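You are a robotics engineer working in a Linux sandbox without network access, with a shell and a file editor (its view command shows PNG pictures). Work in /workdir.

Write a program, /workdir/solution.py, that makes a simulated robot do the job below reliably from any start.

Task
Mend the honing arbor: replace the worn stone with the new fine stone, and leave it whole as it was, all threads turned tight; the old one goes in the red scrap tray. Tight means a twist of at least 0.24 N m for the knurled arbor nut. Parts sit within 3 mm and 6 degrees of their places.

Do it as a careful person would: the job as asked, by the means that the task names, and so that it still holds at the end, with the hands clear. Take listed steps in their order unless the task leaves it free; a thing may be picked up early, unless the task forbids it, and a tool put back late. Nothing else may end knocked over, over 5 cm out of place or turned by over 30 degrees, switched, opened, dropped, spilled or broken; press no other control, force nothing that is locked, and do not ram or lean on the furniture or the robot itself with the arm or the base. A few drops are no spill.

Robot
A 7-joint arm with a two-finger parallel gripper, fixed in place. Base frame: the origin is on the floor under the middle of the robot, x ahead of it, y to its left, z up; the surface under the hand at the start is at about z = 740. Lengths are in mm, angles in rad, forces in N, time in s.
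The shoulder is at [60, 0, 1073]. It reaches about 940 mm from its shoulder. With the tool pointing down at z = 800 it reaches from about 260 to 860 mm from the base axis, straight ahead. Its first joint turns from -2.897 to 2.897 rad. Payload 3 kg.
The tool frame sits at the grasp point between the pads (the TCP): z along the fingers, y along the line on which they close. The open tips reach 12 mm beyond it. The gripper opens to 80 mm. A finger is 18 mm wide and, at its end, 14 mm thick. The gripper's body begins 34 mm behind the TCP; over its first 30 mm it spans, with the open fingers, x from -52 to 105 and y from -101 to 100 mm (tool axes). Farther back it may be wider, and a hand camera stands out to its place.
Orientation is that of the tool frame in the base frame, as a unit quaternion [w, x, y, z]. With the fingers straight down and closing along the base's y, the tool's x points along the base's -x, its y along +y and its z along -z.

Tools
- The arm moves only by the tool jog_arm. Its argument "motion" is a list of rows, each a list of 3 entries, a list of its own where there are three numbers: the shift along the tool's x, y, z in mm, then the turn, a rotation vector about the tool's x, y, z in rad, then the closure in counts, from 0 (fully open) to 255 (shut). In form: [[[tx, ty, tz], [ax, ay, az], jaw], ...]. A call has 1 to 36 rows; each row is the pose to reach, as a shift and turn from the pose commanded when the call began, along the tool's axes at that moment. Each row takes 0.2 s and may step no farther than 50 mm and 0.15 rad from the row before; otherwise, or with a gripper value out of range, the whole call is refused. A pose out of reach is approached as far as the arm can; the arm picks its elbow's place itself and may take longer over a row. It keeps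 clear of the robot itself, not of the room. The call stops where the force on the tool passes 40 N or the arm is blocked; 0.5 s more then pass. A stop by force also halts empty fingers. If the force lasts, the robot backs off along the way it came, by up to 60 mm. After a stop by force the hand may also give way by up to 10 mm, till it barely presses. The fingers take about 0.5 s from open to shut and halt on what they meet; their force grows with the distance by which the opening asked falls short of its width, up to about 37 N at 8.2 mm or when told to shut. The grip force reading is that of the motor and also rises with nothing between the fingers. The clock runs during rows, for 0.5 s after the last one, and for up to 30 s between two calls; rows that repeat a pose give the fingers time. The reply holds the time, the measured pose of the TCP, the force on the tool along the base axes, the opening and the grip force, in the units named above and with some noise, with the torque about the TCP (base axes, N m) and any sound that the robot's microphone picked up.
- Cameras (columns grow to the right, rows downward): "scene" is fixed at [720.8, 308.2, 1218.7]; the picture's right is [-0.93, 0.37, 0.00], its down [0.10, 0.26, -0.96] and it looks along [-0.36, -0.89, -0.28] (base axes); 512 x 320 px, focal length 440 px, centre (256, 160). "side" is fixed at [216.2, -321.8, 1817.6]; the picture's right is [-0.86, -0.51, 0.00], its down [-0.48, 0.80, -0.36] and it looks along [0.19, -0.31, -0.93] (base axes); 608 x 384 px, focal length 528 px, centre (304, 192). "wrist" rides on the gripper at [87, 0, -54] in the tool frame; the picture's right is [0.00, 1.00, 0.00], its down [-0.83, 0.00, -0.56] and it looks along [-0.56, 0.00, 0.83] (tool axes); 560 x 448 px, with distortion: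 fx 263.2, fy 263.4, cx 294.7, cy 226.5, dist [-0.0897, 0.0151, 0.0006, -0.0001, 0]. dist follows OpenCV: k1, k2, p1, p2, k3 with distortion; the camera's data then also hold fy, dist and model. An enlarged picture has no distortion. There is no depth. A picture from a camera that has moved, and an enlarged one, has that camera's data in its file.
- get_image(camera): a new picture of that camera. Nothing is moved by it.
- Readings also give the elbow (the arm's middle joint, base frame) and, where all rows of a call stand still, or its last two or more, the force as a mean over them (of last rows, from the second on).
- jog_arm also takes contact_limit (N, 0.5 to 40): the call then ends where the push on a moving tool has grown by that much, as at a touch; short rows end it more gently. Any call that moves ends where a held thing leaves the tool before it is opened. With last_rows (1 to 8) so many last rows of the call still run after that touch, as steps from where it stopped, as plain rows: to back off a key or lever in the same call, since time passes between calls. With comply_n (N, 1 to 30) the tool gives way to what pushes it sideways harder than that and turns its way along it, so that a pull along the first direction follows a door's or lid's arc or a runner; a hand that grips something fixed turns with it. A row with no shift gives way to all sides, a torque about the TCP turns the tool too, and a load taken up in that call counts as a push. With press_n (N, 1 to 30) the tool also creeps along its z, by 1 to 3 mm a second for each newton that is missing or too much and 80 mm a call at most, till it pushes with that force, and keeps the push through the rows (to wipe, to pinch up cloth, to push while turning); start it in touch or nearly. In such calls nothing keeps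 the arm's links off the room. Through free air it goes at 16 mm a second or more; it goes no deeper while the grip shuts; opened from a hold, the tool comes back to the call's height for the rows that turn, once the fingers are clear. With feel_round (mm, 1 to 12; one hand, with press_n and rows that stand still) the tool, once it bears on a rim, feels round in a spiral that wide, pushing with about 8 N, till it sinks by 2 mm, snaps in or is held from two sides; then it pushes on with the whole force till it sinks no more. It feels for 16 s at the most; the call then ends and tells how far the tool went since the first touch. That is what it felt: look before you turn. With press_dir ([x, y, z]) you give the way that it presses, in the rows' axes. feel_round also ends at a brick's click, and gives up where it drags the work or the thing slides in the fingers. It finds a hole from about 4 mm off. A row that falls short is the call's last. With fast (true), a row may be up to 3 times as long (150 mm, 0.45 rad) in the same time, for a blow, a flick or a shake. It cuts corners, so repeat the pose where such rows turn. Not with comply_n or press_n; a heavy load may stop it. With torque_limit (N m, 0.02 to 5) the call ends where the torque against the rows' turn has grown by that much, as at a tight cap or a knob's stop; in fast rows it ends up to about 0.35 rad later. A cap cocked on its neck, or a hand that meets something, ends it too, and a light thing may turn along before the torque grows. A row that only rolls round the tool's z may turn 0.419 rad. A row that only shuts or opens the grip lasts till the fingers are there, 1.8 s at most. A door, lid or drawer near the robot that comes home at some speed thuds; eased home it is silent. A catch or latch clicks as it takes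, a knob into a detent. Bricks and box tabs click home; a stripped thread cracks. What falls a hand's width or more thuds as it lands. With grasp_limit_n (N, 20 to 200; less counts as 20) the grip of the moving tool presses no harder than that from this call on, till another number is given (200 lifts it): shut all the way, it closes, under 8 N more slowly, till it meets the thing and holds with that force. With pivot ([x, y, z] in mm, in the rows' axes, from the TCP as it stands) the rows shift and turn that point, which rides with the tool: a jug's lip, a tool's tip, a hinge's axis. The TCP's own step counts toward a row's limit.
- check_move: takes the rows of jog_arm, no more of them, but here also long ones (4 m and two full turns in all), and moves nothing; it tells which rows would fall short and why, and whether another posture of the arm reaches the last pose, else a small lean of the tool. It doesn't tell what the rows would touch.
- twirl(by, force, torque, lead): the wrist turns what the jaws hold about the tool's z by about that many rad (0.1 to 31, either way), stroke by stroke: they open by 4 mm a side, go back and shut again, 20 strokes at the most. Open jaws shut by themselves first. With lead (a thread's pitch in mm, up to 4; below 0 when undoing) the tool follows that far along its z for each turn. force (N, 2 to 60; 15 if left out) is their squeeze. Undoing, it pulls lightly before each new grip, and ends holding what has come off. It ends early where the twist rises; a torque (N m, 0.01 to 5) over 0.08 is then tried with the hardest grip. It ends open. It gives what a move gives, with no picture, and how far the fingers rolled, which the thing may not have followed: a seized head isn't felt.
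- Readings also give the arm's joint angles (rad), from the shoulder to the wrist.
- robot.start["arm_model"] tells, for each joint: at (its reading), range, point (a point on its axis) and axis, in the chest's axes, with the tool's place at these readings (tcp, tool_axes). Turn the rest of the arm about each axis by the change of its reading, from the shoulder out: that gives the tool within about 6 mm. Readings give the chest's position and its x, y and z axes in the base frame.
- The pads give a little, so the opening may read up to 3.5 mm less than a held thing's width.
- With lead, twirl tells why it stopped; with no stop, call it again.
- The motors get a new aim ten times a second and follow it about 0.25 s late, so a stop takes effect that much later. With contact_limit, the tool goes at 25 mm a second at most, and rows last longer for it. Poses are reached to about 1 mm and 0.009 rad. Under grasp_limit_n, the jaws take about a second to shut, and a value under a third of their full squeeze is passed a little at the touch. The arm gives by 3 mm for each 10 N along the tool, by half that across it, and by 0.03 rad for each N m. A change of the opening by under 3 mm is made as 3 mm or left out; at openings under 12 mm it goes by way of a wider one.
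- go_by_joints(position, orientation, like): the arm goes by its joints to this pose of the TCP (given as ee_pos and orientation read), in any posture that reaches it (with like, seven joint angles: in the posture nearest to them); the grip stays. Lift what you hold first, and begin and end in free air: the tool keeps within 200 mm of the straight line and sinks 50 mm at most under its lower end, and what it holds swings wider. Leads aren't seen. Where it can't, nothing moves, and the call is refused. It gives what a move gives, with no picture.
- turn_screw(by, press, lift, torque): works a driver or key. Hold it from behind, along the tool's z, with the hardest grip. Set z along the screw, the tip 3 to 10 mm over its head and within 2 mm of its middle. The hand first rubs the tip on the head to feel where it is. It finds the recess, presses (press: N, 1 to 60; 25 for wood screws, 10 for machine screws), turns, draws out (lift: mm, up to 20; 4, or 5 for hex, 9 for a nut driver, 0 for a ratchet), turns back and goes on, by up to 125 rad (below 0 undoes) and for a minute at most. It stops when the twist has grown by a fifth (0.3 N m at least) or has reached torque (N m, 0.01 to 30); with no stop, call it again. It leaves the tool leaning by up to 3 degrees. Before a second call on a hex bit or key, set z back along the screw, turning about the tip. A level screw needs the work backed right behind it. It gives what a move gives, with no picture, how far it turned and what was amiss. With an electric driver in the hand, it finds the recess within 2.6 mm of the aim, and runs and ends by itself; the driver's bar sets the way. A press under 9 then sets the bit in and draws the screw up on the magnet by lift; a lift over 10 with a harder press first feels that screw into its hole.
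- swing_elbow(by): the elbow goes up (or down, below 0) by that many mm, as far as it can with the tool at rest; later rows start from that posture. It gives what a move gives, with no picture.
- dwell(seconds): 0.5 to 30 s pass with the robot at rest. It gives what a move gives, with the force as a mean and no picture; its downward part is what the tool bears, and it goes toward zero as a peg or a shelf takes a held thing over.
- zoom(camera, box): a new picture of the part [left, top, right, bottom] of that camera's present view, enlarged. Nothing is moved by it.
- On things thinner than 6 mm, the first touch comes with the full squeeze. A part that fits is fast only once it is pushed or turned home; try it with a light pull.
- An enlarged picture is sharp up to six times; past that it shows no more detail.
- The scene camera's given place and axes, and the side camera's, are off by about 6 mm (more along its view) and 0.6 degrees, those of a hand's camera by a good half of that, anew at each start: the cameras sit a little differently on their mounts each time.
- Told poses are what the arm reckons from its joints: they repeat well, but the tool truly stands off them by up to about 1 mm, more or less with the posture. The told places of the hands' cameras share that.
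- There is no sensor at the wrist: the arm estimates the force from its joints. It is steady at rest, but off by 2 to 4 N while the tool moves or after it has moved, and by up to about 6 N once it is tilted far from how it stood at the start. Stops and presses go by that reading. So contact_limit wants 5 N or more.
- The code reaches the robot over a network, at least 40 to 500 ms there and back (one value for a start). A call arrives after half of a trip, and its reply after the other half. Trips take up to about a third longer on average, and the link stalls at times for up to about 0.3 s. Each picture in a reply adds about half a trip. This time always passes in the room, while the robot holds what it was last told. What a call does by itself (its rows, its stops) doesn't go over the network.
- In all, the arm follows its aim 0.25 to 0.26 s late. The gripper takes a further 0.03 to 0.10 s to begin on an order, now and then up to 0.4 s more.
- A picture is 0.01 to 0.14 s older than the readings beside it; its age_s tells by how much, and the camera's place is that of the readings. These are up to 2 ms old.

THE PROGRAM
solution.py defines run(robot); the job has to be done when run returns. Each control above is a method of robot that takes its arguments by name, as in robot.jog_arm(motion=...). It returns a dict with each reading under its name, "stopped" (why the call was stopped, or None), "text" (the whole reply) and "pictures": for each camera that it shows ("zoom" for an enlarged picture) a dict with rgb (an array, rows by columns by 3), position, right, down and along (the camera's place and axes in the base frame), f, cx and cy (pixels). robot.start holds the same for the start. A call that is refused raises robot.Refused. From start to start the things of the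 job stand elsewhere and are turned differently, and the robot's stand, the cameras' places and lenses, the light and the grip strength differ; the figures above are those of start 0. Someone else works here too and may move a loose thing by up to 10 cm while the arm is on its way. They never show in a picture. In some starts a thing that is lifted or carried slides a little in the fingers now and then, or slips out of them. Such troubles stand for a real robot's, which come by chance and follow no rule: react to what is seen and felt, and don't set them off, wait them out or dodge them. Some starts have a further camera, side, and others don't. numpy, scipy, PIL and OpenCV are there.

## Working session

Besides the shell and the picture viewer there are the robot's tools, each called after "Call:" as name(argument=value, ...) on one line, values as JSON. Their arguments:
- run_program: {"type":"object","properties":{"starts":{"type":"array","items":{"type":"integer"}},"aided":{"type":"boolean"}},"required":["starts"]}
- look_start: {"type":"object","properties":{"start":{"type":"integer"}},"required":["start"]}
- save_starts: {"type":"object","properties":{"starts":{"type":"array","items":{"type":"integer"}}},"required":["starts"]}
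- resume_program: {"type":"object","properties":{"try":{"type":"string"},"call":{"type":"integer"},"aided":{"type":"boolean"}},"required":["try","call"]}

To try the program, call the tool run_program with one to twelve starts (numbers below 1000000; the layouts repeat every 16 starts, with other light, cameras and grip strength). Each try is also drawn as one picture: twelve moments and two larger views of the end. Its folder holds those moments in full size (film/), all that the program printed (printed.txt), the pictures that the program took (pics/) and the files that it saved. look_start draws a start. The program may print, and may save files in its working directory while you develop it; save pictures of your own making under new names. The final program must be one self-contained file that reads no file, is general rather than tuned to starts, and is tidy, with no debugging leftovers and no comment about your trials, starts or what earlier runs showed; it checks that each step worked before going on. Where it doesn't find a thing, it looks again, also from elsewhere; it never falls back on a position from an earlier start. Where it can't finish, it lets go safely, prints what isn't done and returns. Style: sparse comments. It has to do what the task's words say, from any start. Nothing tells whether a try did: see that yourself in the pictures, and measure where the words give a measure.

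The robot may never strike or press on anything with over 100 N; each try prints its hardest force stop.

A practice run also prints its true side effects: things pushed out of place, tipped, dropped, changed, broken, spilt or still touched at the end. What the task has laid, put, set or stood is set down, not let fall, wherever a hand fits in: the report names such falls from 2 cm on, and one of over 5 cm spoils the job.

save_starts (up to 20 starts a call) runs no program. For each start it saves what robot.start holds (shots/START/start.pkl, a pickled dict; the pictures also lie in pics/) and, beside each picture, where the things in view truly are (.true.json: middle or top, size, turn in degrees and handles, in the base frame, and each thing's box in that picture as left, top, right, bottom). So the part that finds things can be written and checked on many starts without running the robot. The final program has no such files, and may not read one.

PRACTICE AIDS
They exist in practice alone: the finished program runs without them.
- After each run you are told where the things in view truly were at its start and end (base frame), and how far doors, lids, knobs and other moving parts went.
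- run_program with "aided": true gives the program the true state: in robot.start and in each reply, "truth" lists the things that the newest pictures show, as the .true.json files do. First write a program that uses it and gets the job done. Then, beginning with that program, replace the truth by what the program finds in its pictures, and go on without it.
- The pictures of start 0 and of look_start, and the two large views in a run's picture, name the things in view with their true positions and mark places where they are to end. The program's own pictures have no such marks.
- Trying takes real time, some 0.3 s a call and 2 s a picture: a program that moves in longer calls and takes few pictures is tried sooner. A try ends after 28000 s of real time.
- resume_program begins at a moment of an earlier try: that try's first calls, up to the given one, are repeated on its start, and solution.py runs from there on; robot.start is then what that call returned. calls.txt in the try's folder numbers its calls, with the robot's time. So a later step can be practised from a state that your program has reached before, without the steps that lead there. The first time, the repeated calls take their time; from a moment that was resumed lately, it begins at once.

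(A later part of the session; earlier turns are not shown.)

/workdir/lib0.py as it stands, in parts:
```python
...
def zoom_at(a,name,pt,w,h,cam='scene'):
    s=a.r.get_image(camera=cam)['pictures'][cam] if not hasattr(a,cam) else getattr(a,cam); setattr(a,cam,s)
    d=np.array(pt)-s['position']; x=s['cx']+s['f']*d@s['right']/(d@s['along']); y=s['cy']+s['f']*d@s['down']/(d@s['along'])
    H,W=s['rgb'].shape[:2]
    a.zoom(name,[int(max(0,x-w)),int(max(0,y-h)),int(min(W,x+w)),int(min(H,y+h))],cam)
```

```bash
cd /workdir && mkdir -p src && cat > src/a_head.py <<'E'
"""Mend the honing arbor: swap the worn stone for the fine one and scrap the worn one.

Lengths are in mm, in the base frame. A part's place is the middle of its underside.
"""
from dataclasses import dataclass

import cv2
import numpy as np
from scipy import ndimage
from scipy.spatial.transform import Rotation

UP = np.array([0.0, 0.0, 1.0])
NOMINAL_BENCH = 740.0


class Trouble(Exception):
    """A step could not be done."""


@dataclass(frozen=True)
class Part:
    name: str
    radius: float
    height: float
    chamfer: float
    marks: tuple  # radii of the circles seen on its top face
    seat: float  # height of its underside over the bench when on the arbor


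NUT = Part("nut", 17.7, 16.6, 1.3, (6.1,), 152.0)
SLEEVE = Part("sleeve", 14.0, 18.0, 0.8, (9.15,), 134.0)
FLANGE = Part("flange", 21.0, 10.0, 0.8, (9.15,), 124.0)
WORN = Part("worn stone", 28.0, 20.0, 0.8, (9.15, 19.0), 104.0)
FINE = Part("fine stone", 28.0, 20.0, 0.8, (9.15, 19.0), 104.0)
SPACER = Part("spacer", 19.0, 14.0, 0.8, (), 90.0)
COARSE = Part("coarse stone", 28.0, 20.0, 0.8, (), 70.0)

SHAFT_TOP = 166.5
PITCH = 1.75


def turn(rotvec):
    return Rotation.from_rotvec(rotvec).as_matrix()


def rotvec(matrix):
    return Rotation.from_matrix(matrix).as_rotvec()


def norm(v):
    return np.linalg.norm(v, axis=-1)


def wrap(angle):
    return (angle + np.pi) % (2 * np.pi) - np.pi


def heading(angle):
    return np.stack([np.cos(angle), np.sin(angle), np.zeros_like(angle, float)], -1)


def at_height(point, z):
    return np.array([point[0], point[1], z], float)


def circle(radius, z, n):
    return heading(np.arange(n) * 2 * np.pi / n) * radius + UP * z


def grid(*axes):
    return np.stack(np.meshgrid(*axes, indexing="ij"), -1).reshape(-1, len(axes)).astype(float)


def span(reach, step):
    n = int(round(reach / step))
    return np.arange(-n, n + 1) * step


E
cat > src/b_view.py <<'E'
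# ---------------------------------------------------------------- pictures

class View:
    """A picture with its camera; mount is a correction of the camera's place and axes."""

    def __init__(self, picture, mount=np.zeros(6), hand=None):
        self.rgb = np.asarray(picture["rgb"], np.float32)
        self.size = np.array(self.rgb.shape[1::-1])
        self.told_eye = np.array(picture["position"], float)
        self.told_axes = np.column_stack([picture[k] for k in ("right", "down", "along")])
        self.focal = np.array([picture["f"], picture.get("fy", picture["f"])])
        self.centre = np.array([picture["cx"], picture["cy"]]) - 0.5
        self.dist = picture.get("dist")
        self.hand = hand
        self.gradients = {}
        self.masks = None
        self.remount(mount)

    def remount(self, mount):
        self.eye = self.told_eye + self.told_axes @ mount[:3]
        self.axes = self.told_axes @ turn(mount[3:])

    def project(self, points):
        local = (points - self.eye) @ self.axes
        xy = local[..., :2] / np.maximum(local[..., 2:], 1.0)
        r2 = (xy ** 2).sum(-1)
        if self.dist is not None:
            k1, k2, p1, p2, k3 = self.dist
            x, y = xy[..., 0], xy[..., 1]
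            gain = 1 + r2 * (k1 + r2 * (k2 + r2 * k3))
            xy = np.stack([x * gain + 2 * p1 * x * y + p2 * (r2 + 2 * x * x),
                           y * gain + 2 * p2 * x * y + p1 * (r2 + 2 * y * y)], -1)
        behind = (local[..., 2] < 1) | (r2 > 4)
        return np.where(behind[..., None], -1e4, xy * self.focal + self.centre)

    def shows(self, points):
        """Which points fall in the picture and are not behind the robot's own hand."""
        uv = self.project(points)
        shown = ((uv > 2) & (uv < self.size - 3)).all(-1)
        if self.hand is None:
            return shown
        tcp, axes, opening = self.hand
        eye = (self.eye - tcp) @ axes
        ray = (points - self.eye) @ axes + 1e-9
        for low, high in hand_boxes(opening)[:-1]:
            a, b = (low - 1.5 - eye) / ray, (high + 1.5 - eye) / ray
            enter, leave = np.minimum(a, b).max(-1), np.maximum(a, b).min(-1)
            shown &= (enter > leave) | (enter > 1) | (leave < 0)
        return shown

    def sample(self, image, uv):
        cols = np.clip(np.rint(uv[..., 0]), 0, self.size[0] - 1).astype(int)
        rows = np.clip(np.rint(uv[..., 1]), 0, self.size[1] - 1).astype(int)
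        return image[rows, cols]

    def colour(self, points):
        return self.sample(self.rgb, self.project(points))

    def mask(self, name):
        if self.masks is None:
            r, g, b = np.moveaxis(cv2.GaussianBlur(self.rgb, (0, 0), 0.8) + 4, -1, 0)
            wood = (r > 1.22 * b) & (g > 1.1 * b) & (r > g) & (r < 1.55 * g) & (r > 45)
            level = np.median(g[wood]) if wood.any() else 128
            self.masks = {
                "wood": wood,
                "blue": (b > 1.25 * r) & (b > 1.08 * g),
                "green": (g > 1.08 * r) & (g > 1.02 * b),
                "red": (r > 1.75 * g) & (r > 1.75 * b),
                "white": (b > 0.72 * r) & (b < 1.2 * r) & (g > 0.8 * level),
            }
        return self.masks[name]

    def share(self, name, points, seen=True, doubt=1.0):
        """The share of the visible points (last axis) that have the named colour."""
        seen = self.shows(points) & seen
        hits = self.sample(self.mask(name), self.project(points)) & seen
        return hits.sum(-1) / (seen.sum(-1) + doubt)

    def contrast(self, uv, normals, blur, exact=False):
        """The colour change per pixel across the given directions."""
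        if blur not in self.gradients:
            image = cv2.GaussianBlur(16 * np.sqrt(self.rgb + 8), (0, 0), blur)
            self.gradients[blur] = [cv2.Sobel(image, cv2.CV_32F, *d) / 8 for d in ((1, 0), (0, 1))]
        if exact:
            where = uv.astype(np.float32)
            gx, gy = (cv2.remap(g, where, None, cv2.INTER_CUBIC) for g in self.gradients[blur])
        else:
            gx, gy = (self.sample(g, uv) for g in self.gradients[blur])
        return norm(gx * normals[..., :1] + gy * normals[..., 1:])


def hand_boxes(opening):
    """Corners of boxes round the fingers, the body and, last, the camera, in the tool frame."""
    h = opening / 2
    boxes = []
    for x, y0, y1, z0, z1 in ((9, 0, 14.5, -7, 12), (10, 7, 21, -17, -7), (10.5, 11, 27, -34, -17)):
        boxes += [((-x, h + y0, z0), (x, h + y1, z1)), ((-x, -h - y1, z0), (x, -h - y0, z1))]
    boxes += [((-18, -104, -126), (18, 101, -34)), ((-52, -17, -80), (-30, 17, -37)),
              ((72, -13, -73), (106, 13, -37))]
    return np.array(boxes, float)


class Shape:
    """The edges of round parts stacked on one axis."""

    def __init__(self, stack, shaft=False):
        self.rings, self.walls, self.solids = [], [], []
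        for part, z in stack:
            r, c, top = part.radius, part.chamfer, z + part.height
            self.rings += [(r - c, top, 1.0), (r, top - c, 0.4), (r, z + c, 0.5)]
            self.rings += [(mark, top, 1.0) for mark in part.marks]
            self.walls.append((r, z + c, top - c))
            self.solids += [(r, z + c, top - c), (r - c, z - 0.3, top)]
        if shaft:
            self.rings += [(4.8, SHAFT_TOP, 2.0), (8.0, SHAFT_TOP - 22, 1.0)]
            self.walls += [(8.0, 70.0, SHAFT_TOP - 22), (5.9, SHAFT_TOP - 18, SHAFT_TOP - 1.5)]
            self.solids += self.walls[-2:]

    def hides(self, eye, points):
        ray = eye - points
        flat = (ray[..., :2] ** 2).sum(-1) + 1e-9
        nearest = -(points[..., :2] * ray[..., :2]).sum(-1) / flat
        hidden = np.zeros(nearest.shape, bool)
        for r, z0, z1 in self.solids:
            a, b = ((z - points[..., 2]) / (ray[..., 2] + 1e-9) for z in (z0 + 0.1, z1 - 0.1))
            first, last = np.maximum(np.minimum(a, b), 0), np.minimum(np.maximum(a, b), 1)
            t = np.minimum(np.maximum(nearest, first), last)
            hidden |= (first < last) & (norm((points + t[..., None] * ray)[..., :2]) < r - 0.15)
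        return hidden

    def edges(self, view, place, axes=np.eye(3), gap=1.5):
        """Visible edge points in the shape's frame, their normals in the picture and weights."""
        eye = (view.eye - place) @ axes
        rows = []
        for r, z, weight in self.rings:
            points = circle(r, z, max(12, int(2 * np.pi * r / gap)))
            rows.append((points, np.cross(UP, points) / r, np.full(len(points), weight)))
        for r, z0, z1 in self.walls:
            if norm(eye[:2]) > 1.2 * r:
                zs = np.arange(z0 + 1, z1, gap)
                for side in (-1, 1):
                    angle = np.arctan2(eye[1], eye[0]) + side * np.arccos(r / norm(eye[:2]))
                    rows.append((heading(angle) * r + np.outer(zs, UP), np.tile(UP, (len(zs), 1)),
                                 np.full(len(zs), 0.5)))
        points, tangents, weights = (np.concatenate(column) for column in zip(*rows))
        world = place + points @ axes.T
        keep = ~self.hides(eye, points) & view.shows(world)
        along = view.project(world + 0.1 * tangents @ axes.T) - view.project(world)
        normals = along[:, ::-1] * [1, -1] / (norm(along)[:, None] + 1e-12)
        return points[keep], normals[keep], weights[keep]


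def loose_shape(part):
    return Shape([(part, 0.0)])


def arbor_shape(parts):
    return Shape([(part, part.seat) for part in (COARSE, SPACER, *parts)], shaft=True)


def strength(contrast, half):
    return contrast ** 2 / (contrast ** 2 + half ** 2)


def sweep(view, shape, place, shifts, axes=np.eye(3), blur=2.0):
    """The shifted place at which the shape's edges match the picture best, and its score."""
    points, normals, weights = shape.edges(view, place, axes, gap=3.0)
    if len(points) < 12:
        return place, 0.0
    uv = view.project(place + shifts[:, None] + points @ axes.T)
    across = view.contrast(uv, normals, blur)
    along = view.contrast(uv, normals[:, ::-1] * [1, -1], blur)
    scores = strength(np.maximum(across - along, 0), 3.0 / blur) @ weights / weights.sum()
    return place + shifts[scores.argmax()], scores.max()


def fit_edges(views, shape, pose_of, spread, widths=(3.0, 2.0, 1.4, 1.0, 1.0)):
    """Fits parameters x, with the given prior spread, so that the shape at pose_of(x, i)
    lies on the edges of view i. Gives x and, for each view, the share of edges found."""
    spread = np.asarray(spread, float)
    x = np.zeros(len(spread))
    offsets = span(8, 0.5)
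    for width in widths:
        lhs, rhs, found = np.diag(spread ** -2), -x / spread ** 2, []
        for i, view in enumerate(views):
            points, normals, weights = shape.edges(view, *pose_of(x, i))
            if len(points) < 12:
                found.append(0.0)
                continue

            def pixels(values):
                place, axes = pose_of(values, i)
                return view.project(place + points @ axes.T)

            moved = [pixels(x + step) for step in np.diag(spread * 1e-3)]
            uv = pixels(x)
            slope = np.stack([((m - uv) * normals).sum(1) for m in moved], 1) / (spread * 1e-3)
            c = view.contrast(uv[:, None] + offsets[:, None] * normals[:, None],
                              normals[:, None], 1.0, exact=True)
            before, here, after = c[:, :-2], c[:, 1:-1], c[:, 2:]
            peak = (here > before) & (here >= after)
            where = offsets[1:-1] + peak * 0.25 * (after - before) / np.maximum(2 * here - before - after, 1e-6)
            votes = peak * strength(here, 3.5) * np.exp(-0.5 * (where / width) ** 2)
            miss = where[np.arange(len(votes)), votes.argmax(1)]
            trust = weights * votes.max(1)
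            lhs += 0.3 * slope.T @ (slope * trust[:, None])
            rhs += 0.3 * slope.T @ (miss * trust)
            found.append(trust.sum() / weights.sum())
        x = x + np.linalg.solve(lhs, rhs)
    return x, np.array(found)


E
cat > dev.py <<'E'
import glob,pickle,json,sys
exec(''.join(open(f).read() for f in sorted(glob.glob('/workdir/src/*.py'))))
def qR(q): return Rotation.from_quat([q[1],q[2],q[3],q[0]]).as_matrix()
def ld(f): return pickle.load(open(f,'rb'))
def truth(s):
    th={}
    for k in (s,s%16,s%16+16):
      for f in glob.glob(f'/workdir/shots/{k}/pics/*.true.json'):
        for t in json.load(open(f))['things']: th[t['name']]=t
    return th
def canvas(v,sc=2): return cv2.resize(v.rgb[:,:,::-1].astype(np.uint8),None,fx=sc,fy=sc,interpolation=cv2.INTER_CUBIC)
def dots(im,v,P,col=(0,255,0),sc=2,r=1):
    for u in v.project(np.asarray(P,float).reshape(-1,3)): cv2.circle(im,tuple(int(round(k)) for k in ((u+.5)*sc-.5)*16),16*r,col,-1,cv2.LINE_AA,4)
def tile(ims,n,out='/workdir/v/a.png',sc=1):
    ims=[cv2.resize(i,None,fx=sc,fy=sc,interpolation=cv2.INTER_AREA) for i in ims]
    H=max(i.shape[0] for i in ims);W=max(i.shape[1] for i in ims);R=(len(ims)+n-1)//n
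    M=np.zeros((R*H,n*W,3),np.uint8)
    for k,i in enumerate(ims): M[k//n*H:k//n*H+i.shape[0],k%n*W:k%n*W+i.shape[1]]=i
    cv2.imwrite(out,M)
np.set_printoptions(precision=2,suppress=True,linewidth=170)
E
cat > t1.py <<'E'
from dev import *
fs=sorted(glob.glob('runs/003_start0/*.pkl'))
V=lambda f,m=np.zeros(6): View(list(ld(f)['pictures'].values())[0],m)
views=[V(f) for f in fs[:4]]+[V('runs/002_start0/04_mid.pkl'),V('runs/002_start0/06_sidev.pkl'),V('runs/002_start0/02_hi.pkl')]
sh=arbor_shape([WORN,FLANGE,SLEEVE,NUT]); c=np.array([353.3,-636.2,740])
ps=[]
for v in views:
    p,s=sweep(v,sh,c,grid(span(6,1),span(6,1),span(6,1)))
    x,f=fit_edges([v],sh,lambda x,i:(p+x,np.eye(3)),[3,3,3]); ps.append(p+x)
    print(p,round(s,2),p+x,f,(c-p-x)@v.axes)
m0=np.r_[np.mean([(c-p)@v.axes for p,v in zip(ps,views)][:4],0),0,0,0]
def pose(x,i):
    views[i].remount(m0+x[:6]); return c+x[6:9]+x[9+3*i:12+3*i],np.eye(3)
x,f=fit_edges(views,sh,pose,[3]*3+[.007]*3+[5,5,.1]+[.25]*(3*len(views)),widths=(4,3,2,2,1.4,1,1,1))
print(m0[:3]+x[:3],np.degrees(x[3:6]),c+x[6:9],x[9:].reshape(-1,3),f)
np.save('v/m0.npy',m0+x[:6])
ims=[]
for i in (2,5):
    v=views[i]; p,R=pose(x,i); im=canvas(v); dots(im,v,p+sh.edges(v,p,gap=2.5)[0]); ims.append(im[:,330:830])
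v=V(fs[15],m0+x[:6]); sh=arbor_shape([WORN]); p=c+x[6:9]; im=canvas(v); dots(im,v,p+sh.edges(v,p,gap=2.5)[0]); ims.append(im[:,330:830])
tile(ims,3)
E
python3 t1.py
```

```text
[ 350.3 -642.2  742. ] 0.67 [ 348.78 -643.57  739.71] [0.55] [-4.27 -6.06 -4.47]
[ 359.3 -639.2  743. ] 0.55 [ 360.34 -640.23  742.02] [0.4] [-4.69 -6.62 -2.02]
[ 359.3 -631.2  742. ] 0.65 [ 359.57 -630.78  741.53] [0.45] [-2.84 -7.3  -3.1 ]
[ 349.3 -630.2  741. ] 0.69 [ 349.01 -628.65  739.82] [0.56] [-1.96 -6.89 -4.91]
[ 359.3 -640.2  743. ] 0.53 [ 360.31 -640.77  742.  ] [0.36] [-4.45 -6.99 -2.34]
[ 359.3 -639.2  744. ] 0.57 [ 361.68 -643.24  743.19] [0.78] [-4.7  -7.35 -7.34]
[ 359.3 -638.2  746. ] 0.81 [ 359.5  -638.29  748.24] [0.52] [-4.77 -8.34  4.29]
[-3.3  -6.13 -4.56] [ 0.31 -0.08  0.02] [ 354.47 -636.3   739.99] [[-0.04 -0.24 -0.28]
 [ 0.05 -0.05  0.08]
 [-0.59 -0.18  0.46]
 [ 0.31  0.6  -0.12]
 [-0.31  0.13  0.31]
 [ 0.04 -0.06 -0.63]
 [ 0.55 -0.19  0.14]] [0.62 0.45 0.38 0.61 0.39 0.68 0.69]
```

View /workdir/v/a.png

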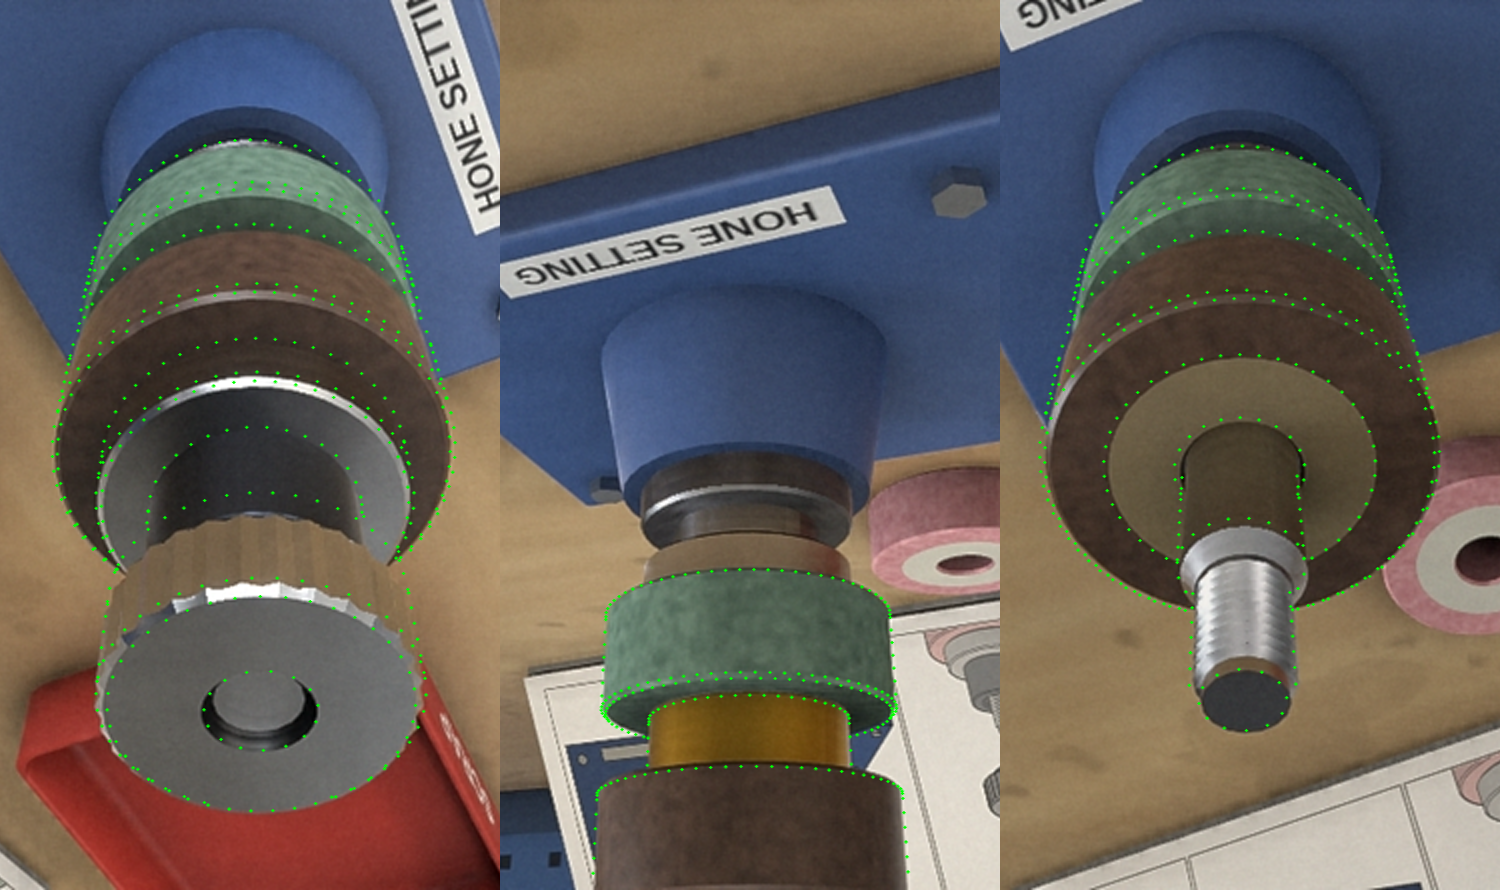

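```bash
cd /workdir && cat > src/c_find.py <<'E'
# ---------------------------------------------------------------- finding things

def arbor_likeness(view, feet):
    """How much the picture looks like the arbor standing on each foot point, from 0 to 1."""
    front = (view.eye - feet) * [1, 1, 0]
    front = (front / (norm(front)[:, None] + 1e-6))[:, None]
    left = np.cross(UP, front)

    def share(name, radius, z, angles):
        a = np.radians(angles)[:, None]
        return view.share(name, feet[:, None] + radius * (np.cos(a) * front + np.sin(a) * left) + z * UP)

    plate = share("blue", 45, 13, [-130, -100, -70, -40, 0, 40, 70, 100, 130])
    stone = share("green", 28, 80, [-50, -25, 0, 25, 50])
    bench = share("wood", 108, 0, [-120, -90, -60, -30, 0, 30, 60, 90, 120])
    return np.cbrt(plate * stone * bench)


def spot_arbor(views):
    """The arbor's rough foot point, or None."""
    def best(feet):
        scores = np.array([arbor_likeness(view, feet) for view in views])
        total = (scores ** 3).sum(0)
        top = feet[total.argmax()]
        near = (total >= 0.85 * total.max()) & (norm(feet - top) < 40)
        return feet[near].mean(0), scores[:, total.argmax()].max()

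    feet = grid(span(1000, 9), span(1000, 9), [NOMINAL_BENCH])
    feet = feet[(norm(feet[:, :2]) > 300) & (norm(feet[:, :2]) < 1000)]
    foot, _ = best(feet)
    foot, score = best(foot + grid(span(30, 2), span(30, 2), [0]))
    return foot if score > 0.55 else None


E
cat > t2.py <<'E'
from dev import *
import time
for s in range(40):
    d=ld(f'shots/{s}/start.pkl'); c=np.array(truth(s)['worn stone']['centre'])
    V={k:View(p,hand=(np.array(d['ee_pos']),qR(d['orientation']),80) if k=='wrist' else None) for k,p in d['pictures'].items()}
    out=[]
    t=time.time()
    for ks in (list(V),['scene','wrist'],['scene']):
        f=spot_arbor([V[k] for k in ks]); out.append(None if f is None else int(norm((f-c)[:2])))
    print(s,len(V),out,round(time.time()-t,1),end=' | ')
E
python3 t2.py; python3 - <<'E'
import sys; sys.path.insert(0,'/workdir')
from dev import *
a=[]
for s in range(40):
    d=ld(f'/workdir/shots/{s}/start.pkl'); R=qR(d['orientation']); p=d['pictures']['wrist']
    a.append(np.r_[(p['position']-d['ee_pos'])@R,p['along']@R,p['right']@R,p['f'],p['cx']])
np.set_printoptions(precision=4);print(np.mean(a,0),np.std(a,0))
E
```

```text
0 3 [3, 6, 6] 2.1 | 1 3 [9, 7, 16] 2.1 | 2 3 [3, 6, 5] 2.0 | 3 3 [7, 10, 25] 2.1 | 4 3 [8, 7, 24] 2.1 | 5 3 [2, 6, 32] 2.0 | 6 3 [5, 11, 18] 2.0 | 7 3 [4, 4, 7] 2.0 | 8 3 [5, 11, 11] 2.0 | 9 3 [6, 7, 39] 2.0 | 10 3 [4, 2, 17] 2.1 | 11 3 [3, 7, 19] 2.1 | 12 3 [2, 14, 14] 2.0 | 13 3 [4, 1, 6] 2.0 | 14 3 [3, 11, 14] 2.0 | 15 3 [4, 6, 13] 2.0 | 16 3 [6, 7, 8] 2.1 | 17 3 [1, 9, 20] 2.1 | 18 3 [6, 5, 28] 2.0 | 19 3 [9, 5, 16] 2.0 | 20 3 [3, 5, 25] 2.0 | 21 3 [4, 11, 25] 2.0 | 22 3 [6, 6, 11] 2.0 | 23 3 [11, 13, 18] 2.0 | 24 3 [10, 37, 37] 2.0 | 25 3 [16, 16, 21] 2.0 | 26 3 [10, 6, 5] 2.0 | 27 3 [2, 2, 40] 2.1 | 28 3 [3, 6, 17] 2.0 |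 29 3 [2, 13, 38] 2.0 | 30 3 [42, 42, 42] 2.1 | 31 3 [2, 2, 22] 2.1 | 32 3 [9, 0, 36] 2.1 | 33 3 [3, 9, 10] 2.1 | 34 3 [5, 10, 10] 2.1 | 35 3 [2, 5, 8] 2.0 | 36 3 [10, 9, 10] 2.1 | 37 3 [21, 23, 23] 2.0 | 38 3 [3, 14, 37] 2.0 | 39 3 [2, 6, 10] 1.9 | [ 86.7033   0.1295 -53.4099  -0.5625   0.0001   0.8268  -0.0001   1.      -0.0001 263.2    294.7   ] [0.7224 0.6979 0.5594 0.0008 0.0008 0.0005 0.0009 0.     0.0008 0.     0.    ]
```

```bash
cd /workdir && cat > src/d_arm.py <<'E'
# ---------------------------------------------------------------- the arm
# A pose is (x, y, z, swing, lean). At swing 0 the hand's camera points away from the
# shoulder; lean tips the fingers toward the camera's side and so raises the camera.

CAMERA_OUT, CAMERA_IN = 0.0, -np.pi
SHUT = 255


def pose(point, swing, lean=0.0):
    return np.array([*point, swing, lean], float)


def raised(p, z):
    return np.array([p[0], p[1], z, p[3], p[4]], float)


def jaw_for(opening):
    return int(np.clip(round(255 * (1 - opening / 80)), 0, SHUT))


class Arm:
    def __init__(self, robot):
        self.robot = robot
        model = robot.start["arm_model"]
        chest = np.array(robot.start["chest position"])
        self.zero = np.array(model["at"])
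        self.limits = np.array(model["range"])
        self.pivots = np.array(model["point"]) + chest
        self.spindles = np.array(model["axis"]) / norm(np.array(model["axis"]))[:, None]
        self.shoulder = self.pivots[1]
        self.jaw = 0
        self.mount = np.zeros(6)
        self.take(robot.start)
        self.home = self.aim = (self.tcp, self.axes)

    def take(self, reply):
        w, x, y, z = reply["orientation"]
        self.tcp = np.array(reply["ee_pos"], float)
        self.axes = Rotation.from_quat([x, y, z, w]).as_matrix()
        self.joints = np.array(reply["joint angles"])
        self.force = np.array(reply["contact_force"])
        self.twist = reply["wrist_torque"][2]
        self.opening = reply["grip_width"]
        self.text = reply["text"]

    def azimuth(self, point):
        return np.arctan2(point[..., 1] - self.shoulder[1], point[..., 0] - self.shoulder[0])

    def outward(self, point):
        return heading(self.azimuth(point))

    def axes_of(self, p):
        ahead, lean = heading(self.azimuth(p) + p[..., 3]), p[..., 4:]
        x = ahead * np.cos(lean) + UP * np.sin(lean)
        z = ahead * np.sin(lean) - UP * np.cos(lean)
        return np.stack([x, np.cross(z, x), z], -1)

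    @property
    def pose(self):
        x, y, z = self.axes.T
        swing = wrap(np.arctan2(y[0], -y[1]) - self.azimuth(self.tcp) + 2.2) - 2.2
        return pose(self.tcp, swing, np.arctan2(x[2], -z[2]))

    def forward(self, joints):
        """For rows of joint angles: each joint's place and axis, the TCP and the tool's axes."""
        rot, shift = np.tile(np.eye(3), (len(joints), 1, 1)), np.zeros((len(joints), 3))
        places, spindles = [], []
        for pivot, spindle, angle in zip(self.pivots, self.spindles, (joints - self.zero).T):
            places.append(rot @ pivot + shift)
            spindles.append(rot @ spindle)
            rot = rot @ turn(np.outer(angle, spindle))
            shift = places[-1] - rot @ pivot
        return np.stack(places, 1), np.stack(spindles, 1), rot @ self.home[0] + shift, rot @ self.home[1]

    def follow(self, joints, poses, rounds=3):
        """The least joint motion toward each pose, and by how much it falls short."""
        wanted = self.axes_of(poses)
        for i in range(rounds + 1):
            places, spindles, tcp, axes = self.forward(joints)
            error = np.hstack([poses[:, :3] - tcp, 300 * rotvec(wanted @ axes.transpose(0, 2, 1))])
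            if i == rounds:
                return joints, norm(error)
            jt = np.concatenate([np.cross(spindles, tcp[:, None] - places), 300 * spindles], 2)
            step = (jt @ np.linalg.solve(jt.transpose(0, 2, 1) @ jt + 60 * np.eye(6), error[..., None]))[..., 0]
            step /= np.maximum(1, np.abs(step).max(1, keepdims=True) / 0.3)
            joints = np.clip(joints + step, self.limits[:, 0] + 0.03, self.limits[:, 1] - 0.03)
            joints[:, 3] = np.maximum(joints[:, 3], 0.55)

    def jog(self, rows, bound=False, **options):
        """Runs rows of (shift, turn). A hand bound to something fixed stands off its aim."""
        motion = [[np.asarray(shift, float).tolist(), np.asarray(spin, float).tolist(), self.jaw]
                  for shift, spin in rows]
        reply = self.robot.jog_arm(motion=motion, **options)
        self.take(reply)
        if bound and not reply["stopped"]:
            place, axes = self.aim
            self.aim = (place + axes @ rows[-1][0], axes @ turn(rows[-1][1]))
        else:
            self.aim = (self.tcp, self.axes)
        return reply["stopped"]

    def move(self, goal, step=35.0, **options):
        """Goes straight to a pose; gives the reason if it was stopped."""
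        start = self.pose
        spin = abs(goal[3] - start[3] + wrap(self.azimuth(goal) - self.azimuth(start)))
        n = int(max(norm(goal[:3] - start[:3]) / step, np.hypot(spin, goal[4] - start[4]) / 0.12)) + 1
        poses = np.linspace(start, goal, n + 1)[1:]
        for chunk in np.array_split(poses, (n + 35) // 36):
            place, axes = self.aim
            rows = list(zip((chunk[:, :3] - place) @ axes, rotvec(axes.T @ self.axes_of(chunk))))
            stopped = self.jog(rows, **options)
            if stopped:
                return stopped
        return None

    def roll(self, angle, lead=0.0, step=0.35, **options):
        """Turns about the tool's z, following a thread of the given lead."""
        angles = np.linspace(0, angle, int(abs(angle) / step) + 2)[1:]
        return self.jog([(UP * a * lead / (2 * np.pi), UP * a) for a in angles], **options)

    def grip(self, jaw):
        self.jaw = jaw
        self.jog([(np.zeros(3), np.zeros(3))] * 2, bound=jaw == SHUT)

    def look(self, camera="wrist"):
        picture = self.robot.get_image(camera=camera)["pictures"][camera]
        return self.view_of(picture) if camera == "wrist" else View(picture)

    def view_of(self, picture):
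        return View(picture, self.mount, (self.tcp, self.axes, self.opening))

    def zoom(self, point, radius):
        """An enlarged wrist picture of a ball round the point."""
        lens = View(self.robot.start["pictures"]["wrist"], self.mount)
        as_at_start = self.home[0] + self.home[1] @ ((point - self.tcp) @ self.axes)
        half = np.clip(lens.focal[0] * radius / norm(as_at_start - lens.eye), 45, 200) * np.array([1.25, 1])
        middle = np.clip(lens.project(as_at_start), half, lens.size - half)
        box = [int(v) for v in (*(middle - half), *(middle + half))]
        return self.view_of(self.robot.zoom(camera="wrist", box=box)["pictures"]["zoom"])


E
cat > devlog.py <<'E'


_run = run
def run(robot):
    import pickle, os
    log = []
    def keep(name, kw, o):
        o2 = {k: v for k, v in o.items() if k != 'pictures'}
        o2['pictures'] = {c: dict(p, rgb=cv2.imencode('.png', p['rgb'])[1]) for c, p in o.get('pictures', {}).items()}
        log.append((name, kw, o2))
    class Proxy:
        start = robot.start
        Refused = robot.Refused
        def __getattr__(self, name):
            def call(**kw):
                o = getattr(robot, name)(**kw)
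                keep(name, kw, o)
                return o
            return call
    keep('start', {}, robot.start)
    import builtins
    globals()['print'] = lambda *a: builtins.print(f'[{len(log) - 1}]', *a)
    np.set_printoptions(precision=2, suppress=True, linewidth=200)
    try:
        _run(Proxy())
    finally:
        pickle.dump(log, open('log.pkl', 'wb'))
E
cat >> dev.py <<'E'
def ldlog(run):
    L=ld(glob.glob(f'/workdir/runs/{run:03d}_*/log.pkl')[0])
    hand=None
    for n,kw,o in L:
        if 'ee_pos' in o: hand=(np.array(o['ee_pos']),qR(o['orientation']),o['grip_width'])
        o['hand']=hand
    return L
def lview(L,i,m=np.zeros(6),cam=None):
    o=L[i][2]; cam=cam or list(o['pictures'])[0]; p=o['pictures'][cam]
    w=cam=='wrist' or L[i][1].get('camera')=='wrist'
    return View(dict(p,rgb=cv2.imdecode(p['rgb'],1)),m if w else np.zeros(6),o['hand'] if w else None)
def startof(run): return int(glob.glob(f'/workdir/runs/{run:03d}_*')[0].split('start')[1])
class FakeRobot:
    def __init__(s,start): s.start=start
E
cat src/*.py > solution.py; cat >> solution.py <<'E'
def run(robot):
    arm=Arm(robot)
    foot=spot_arbor([arm.view_of(p) if k=='wrist' else View(p) for k,p in robot.start['pictures'].items()])
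    arm.move(pose(foot-190*arm.outward(foot)+UP*340,CAMERA_IN))
    foot=spot_arbor([arm.look()]); arm.zoom(foot+UP*110,90)
    arm.move(pose(foot+UP*340,-1.6)); arm.look()
    arm.move(pose(foot+UP*340,CAMERA_OUT,0.55)); arm.look(); arm.zoom(foot+UP*130,70)
    for s in (0,-1.57,-4.71,-3.14):
        arm.move(pose(foot+UP*215,s)); arm.zoom(foot+UP*135,58)
    arm.grip(SHUT)
    arm.move(pose(foot+UP*190,CAMERA_IN))
    arm.move(pose(foot+UP*170,CAMERA_IN),step=1.5,contact_limit=6); print(foot,arm.tcp,arm.force)
    arm.move(pose(foot+UP*215,CAMERA_IN))
E
cat devlog.py >> solution.py
```

```text
(no output)
```

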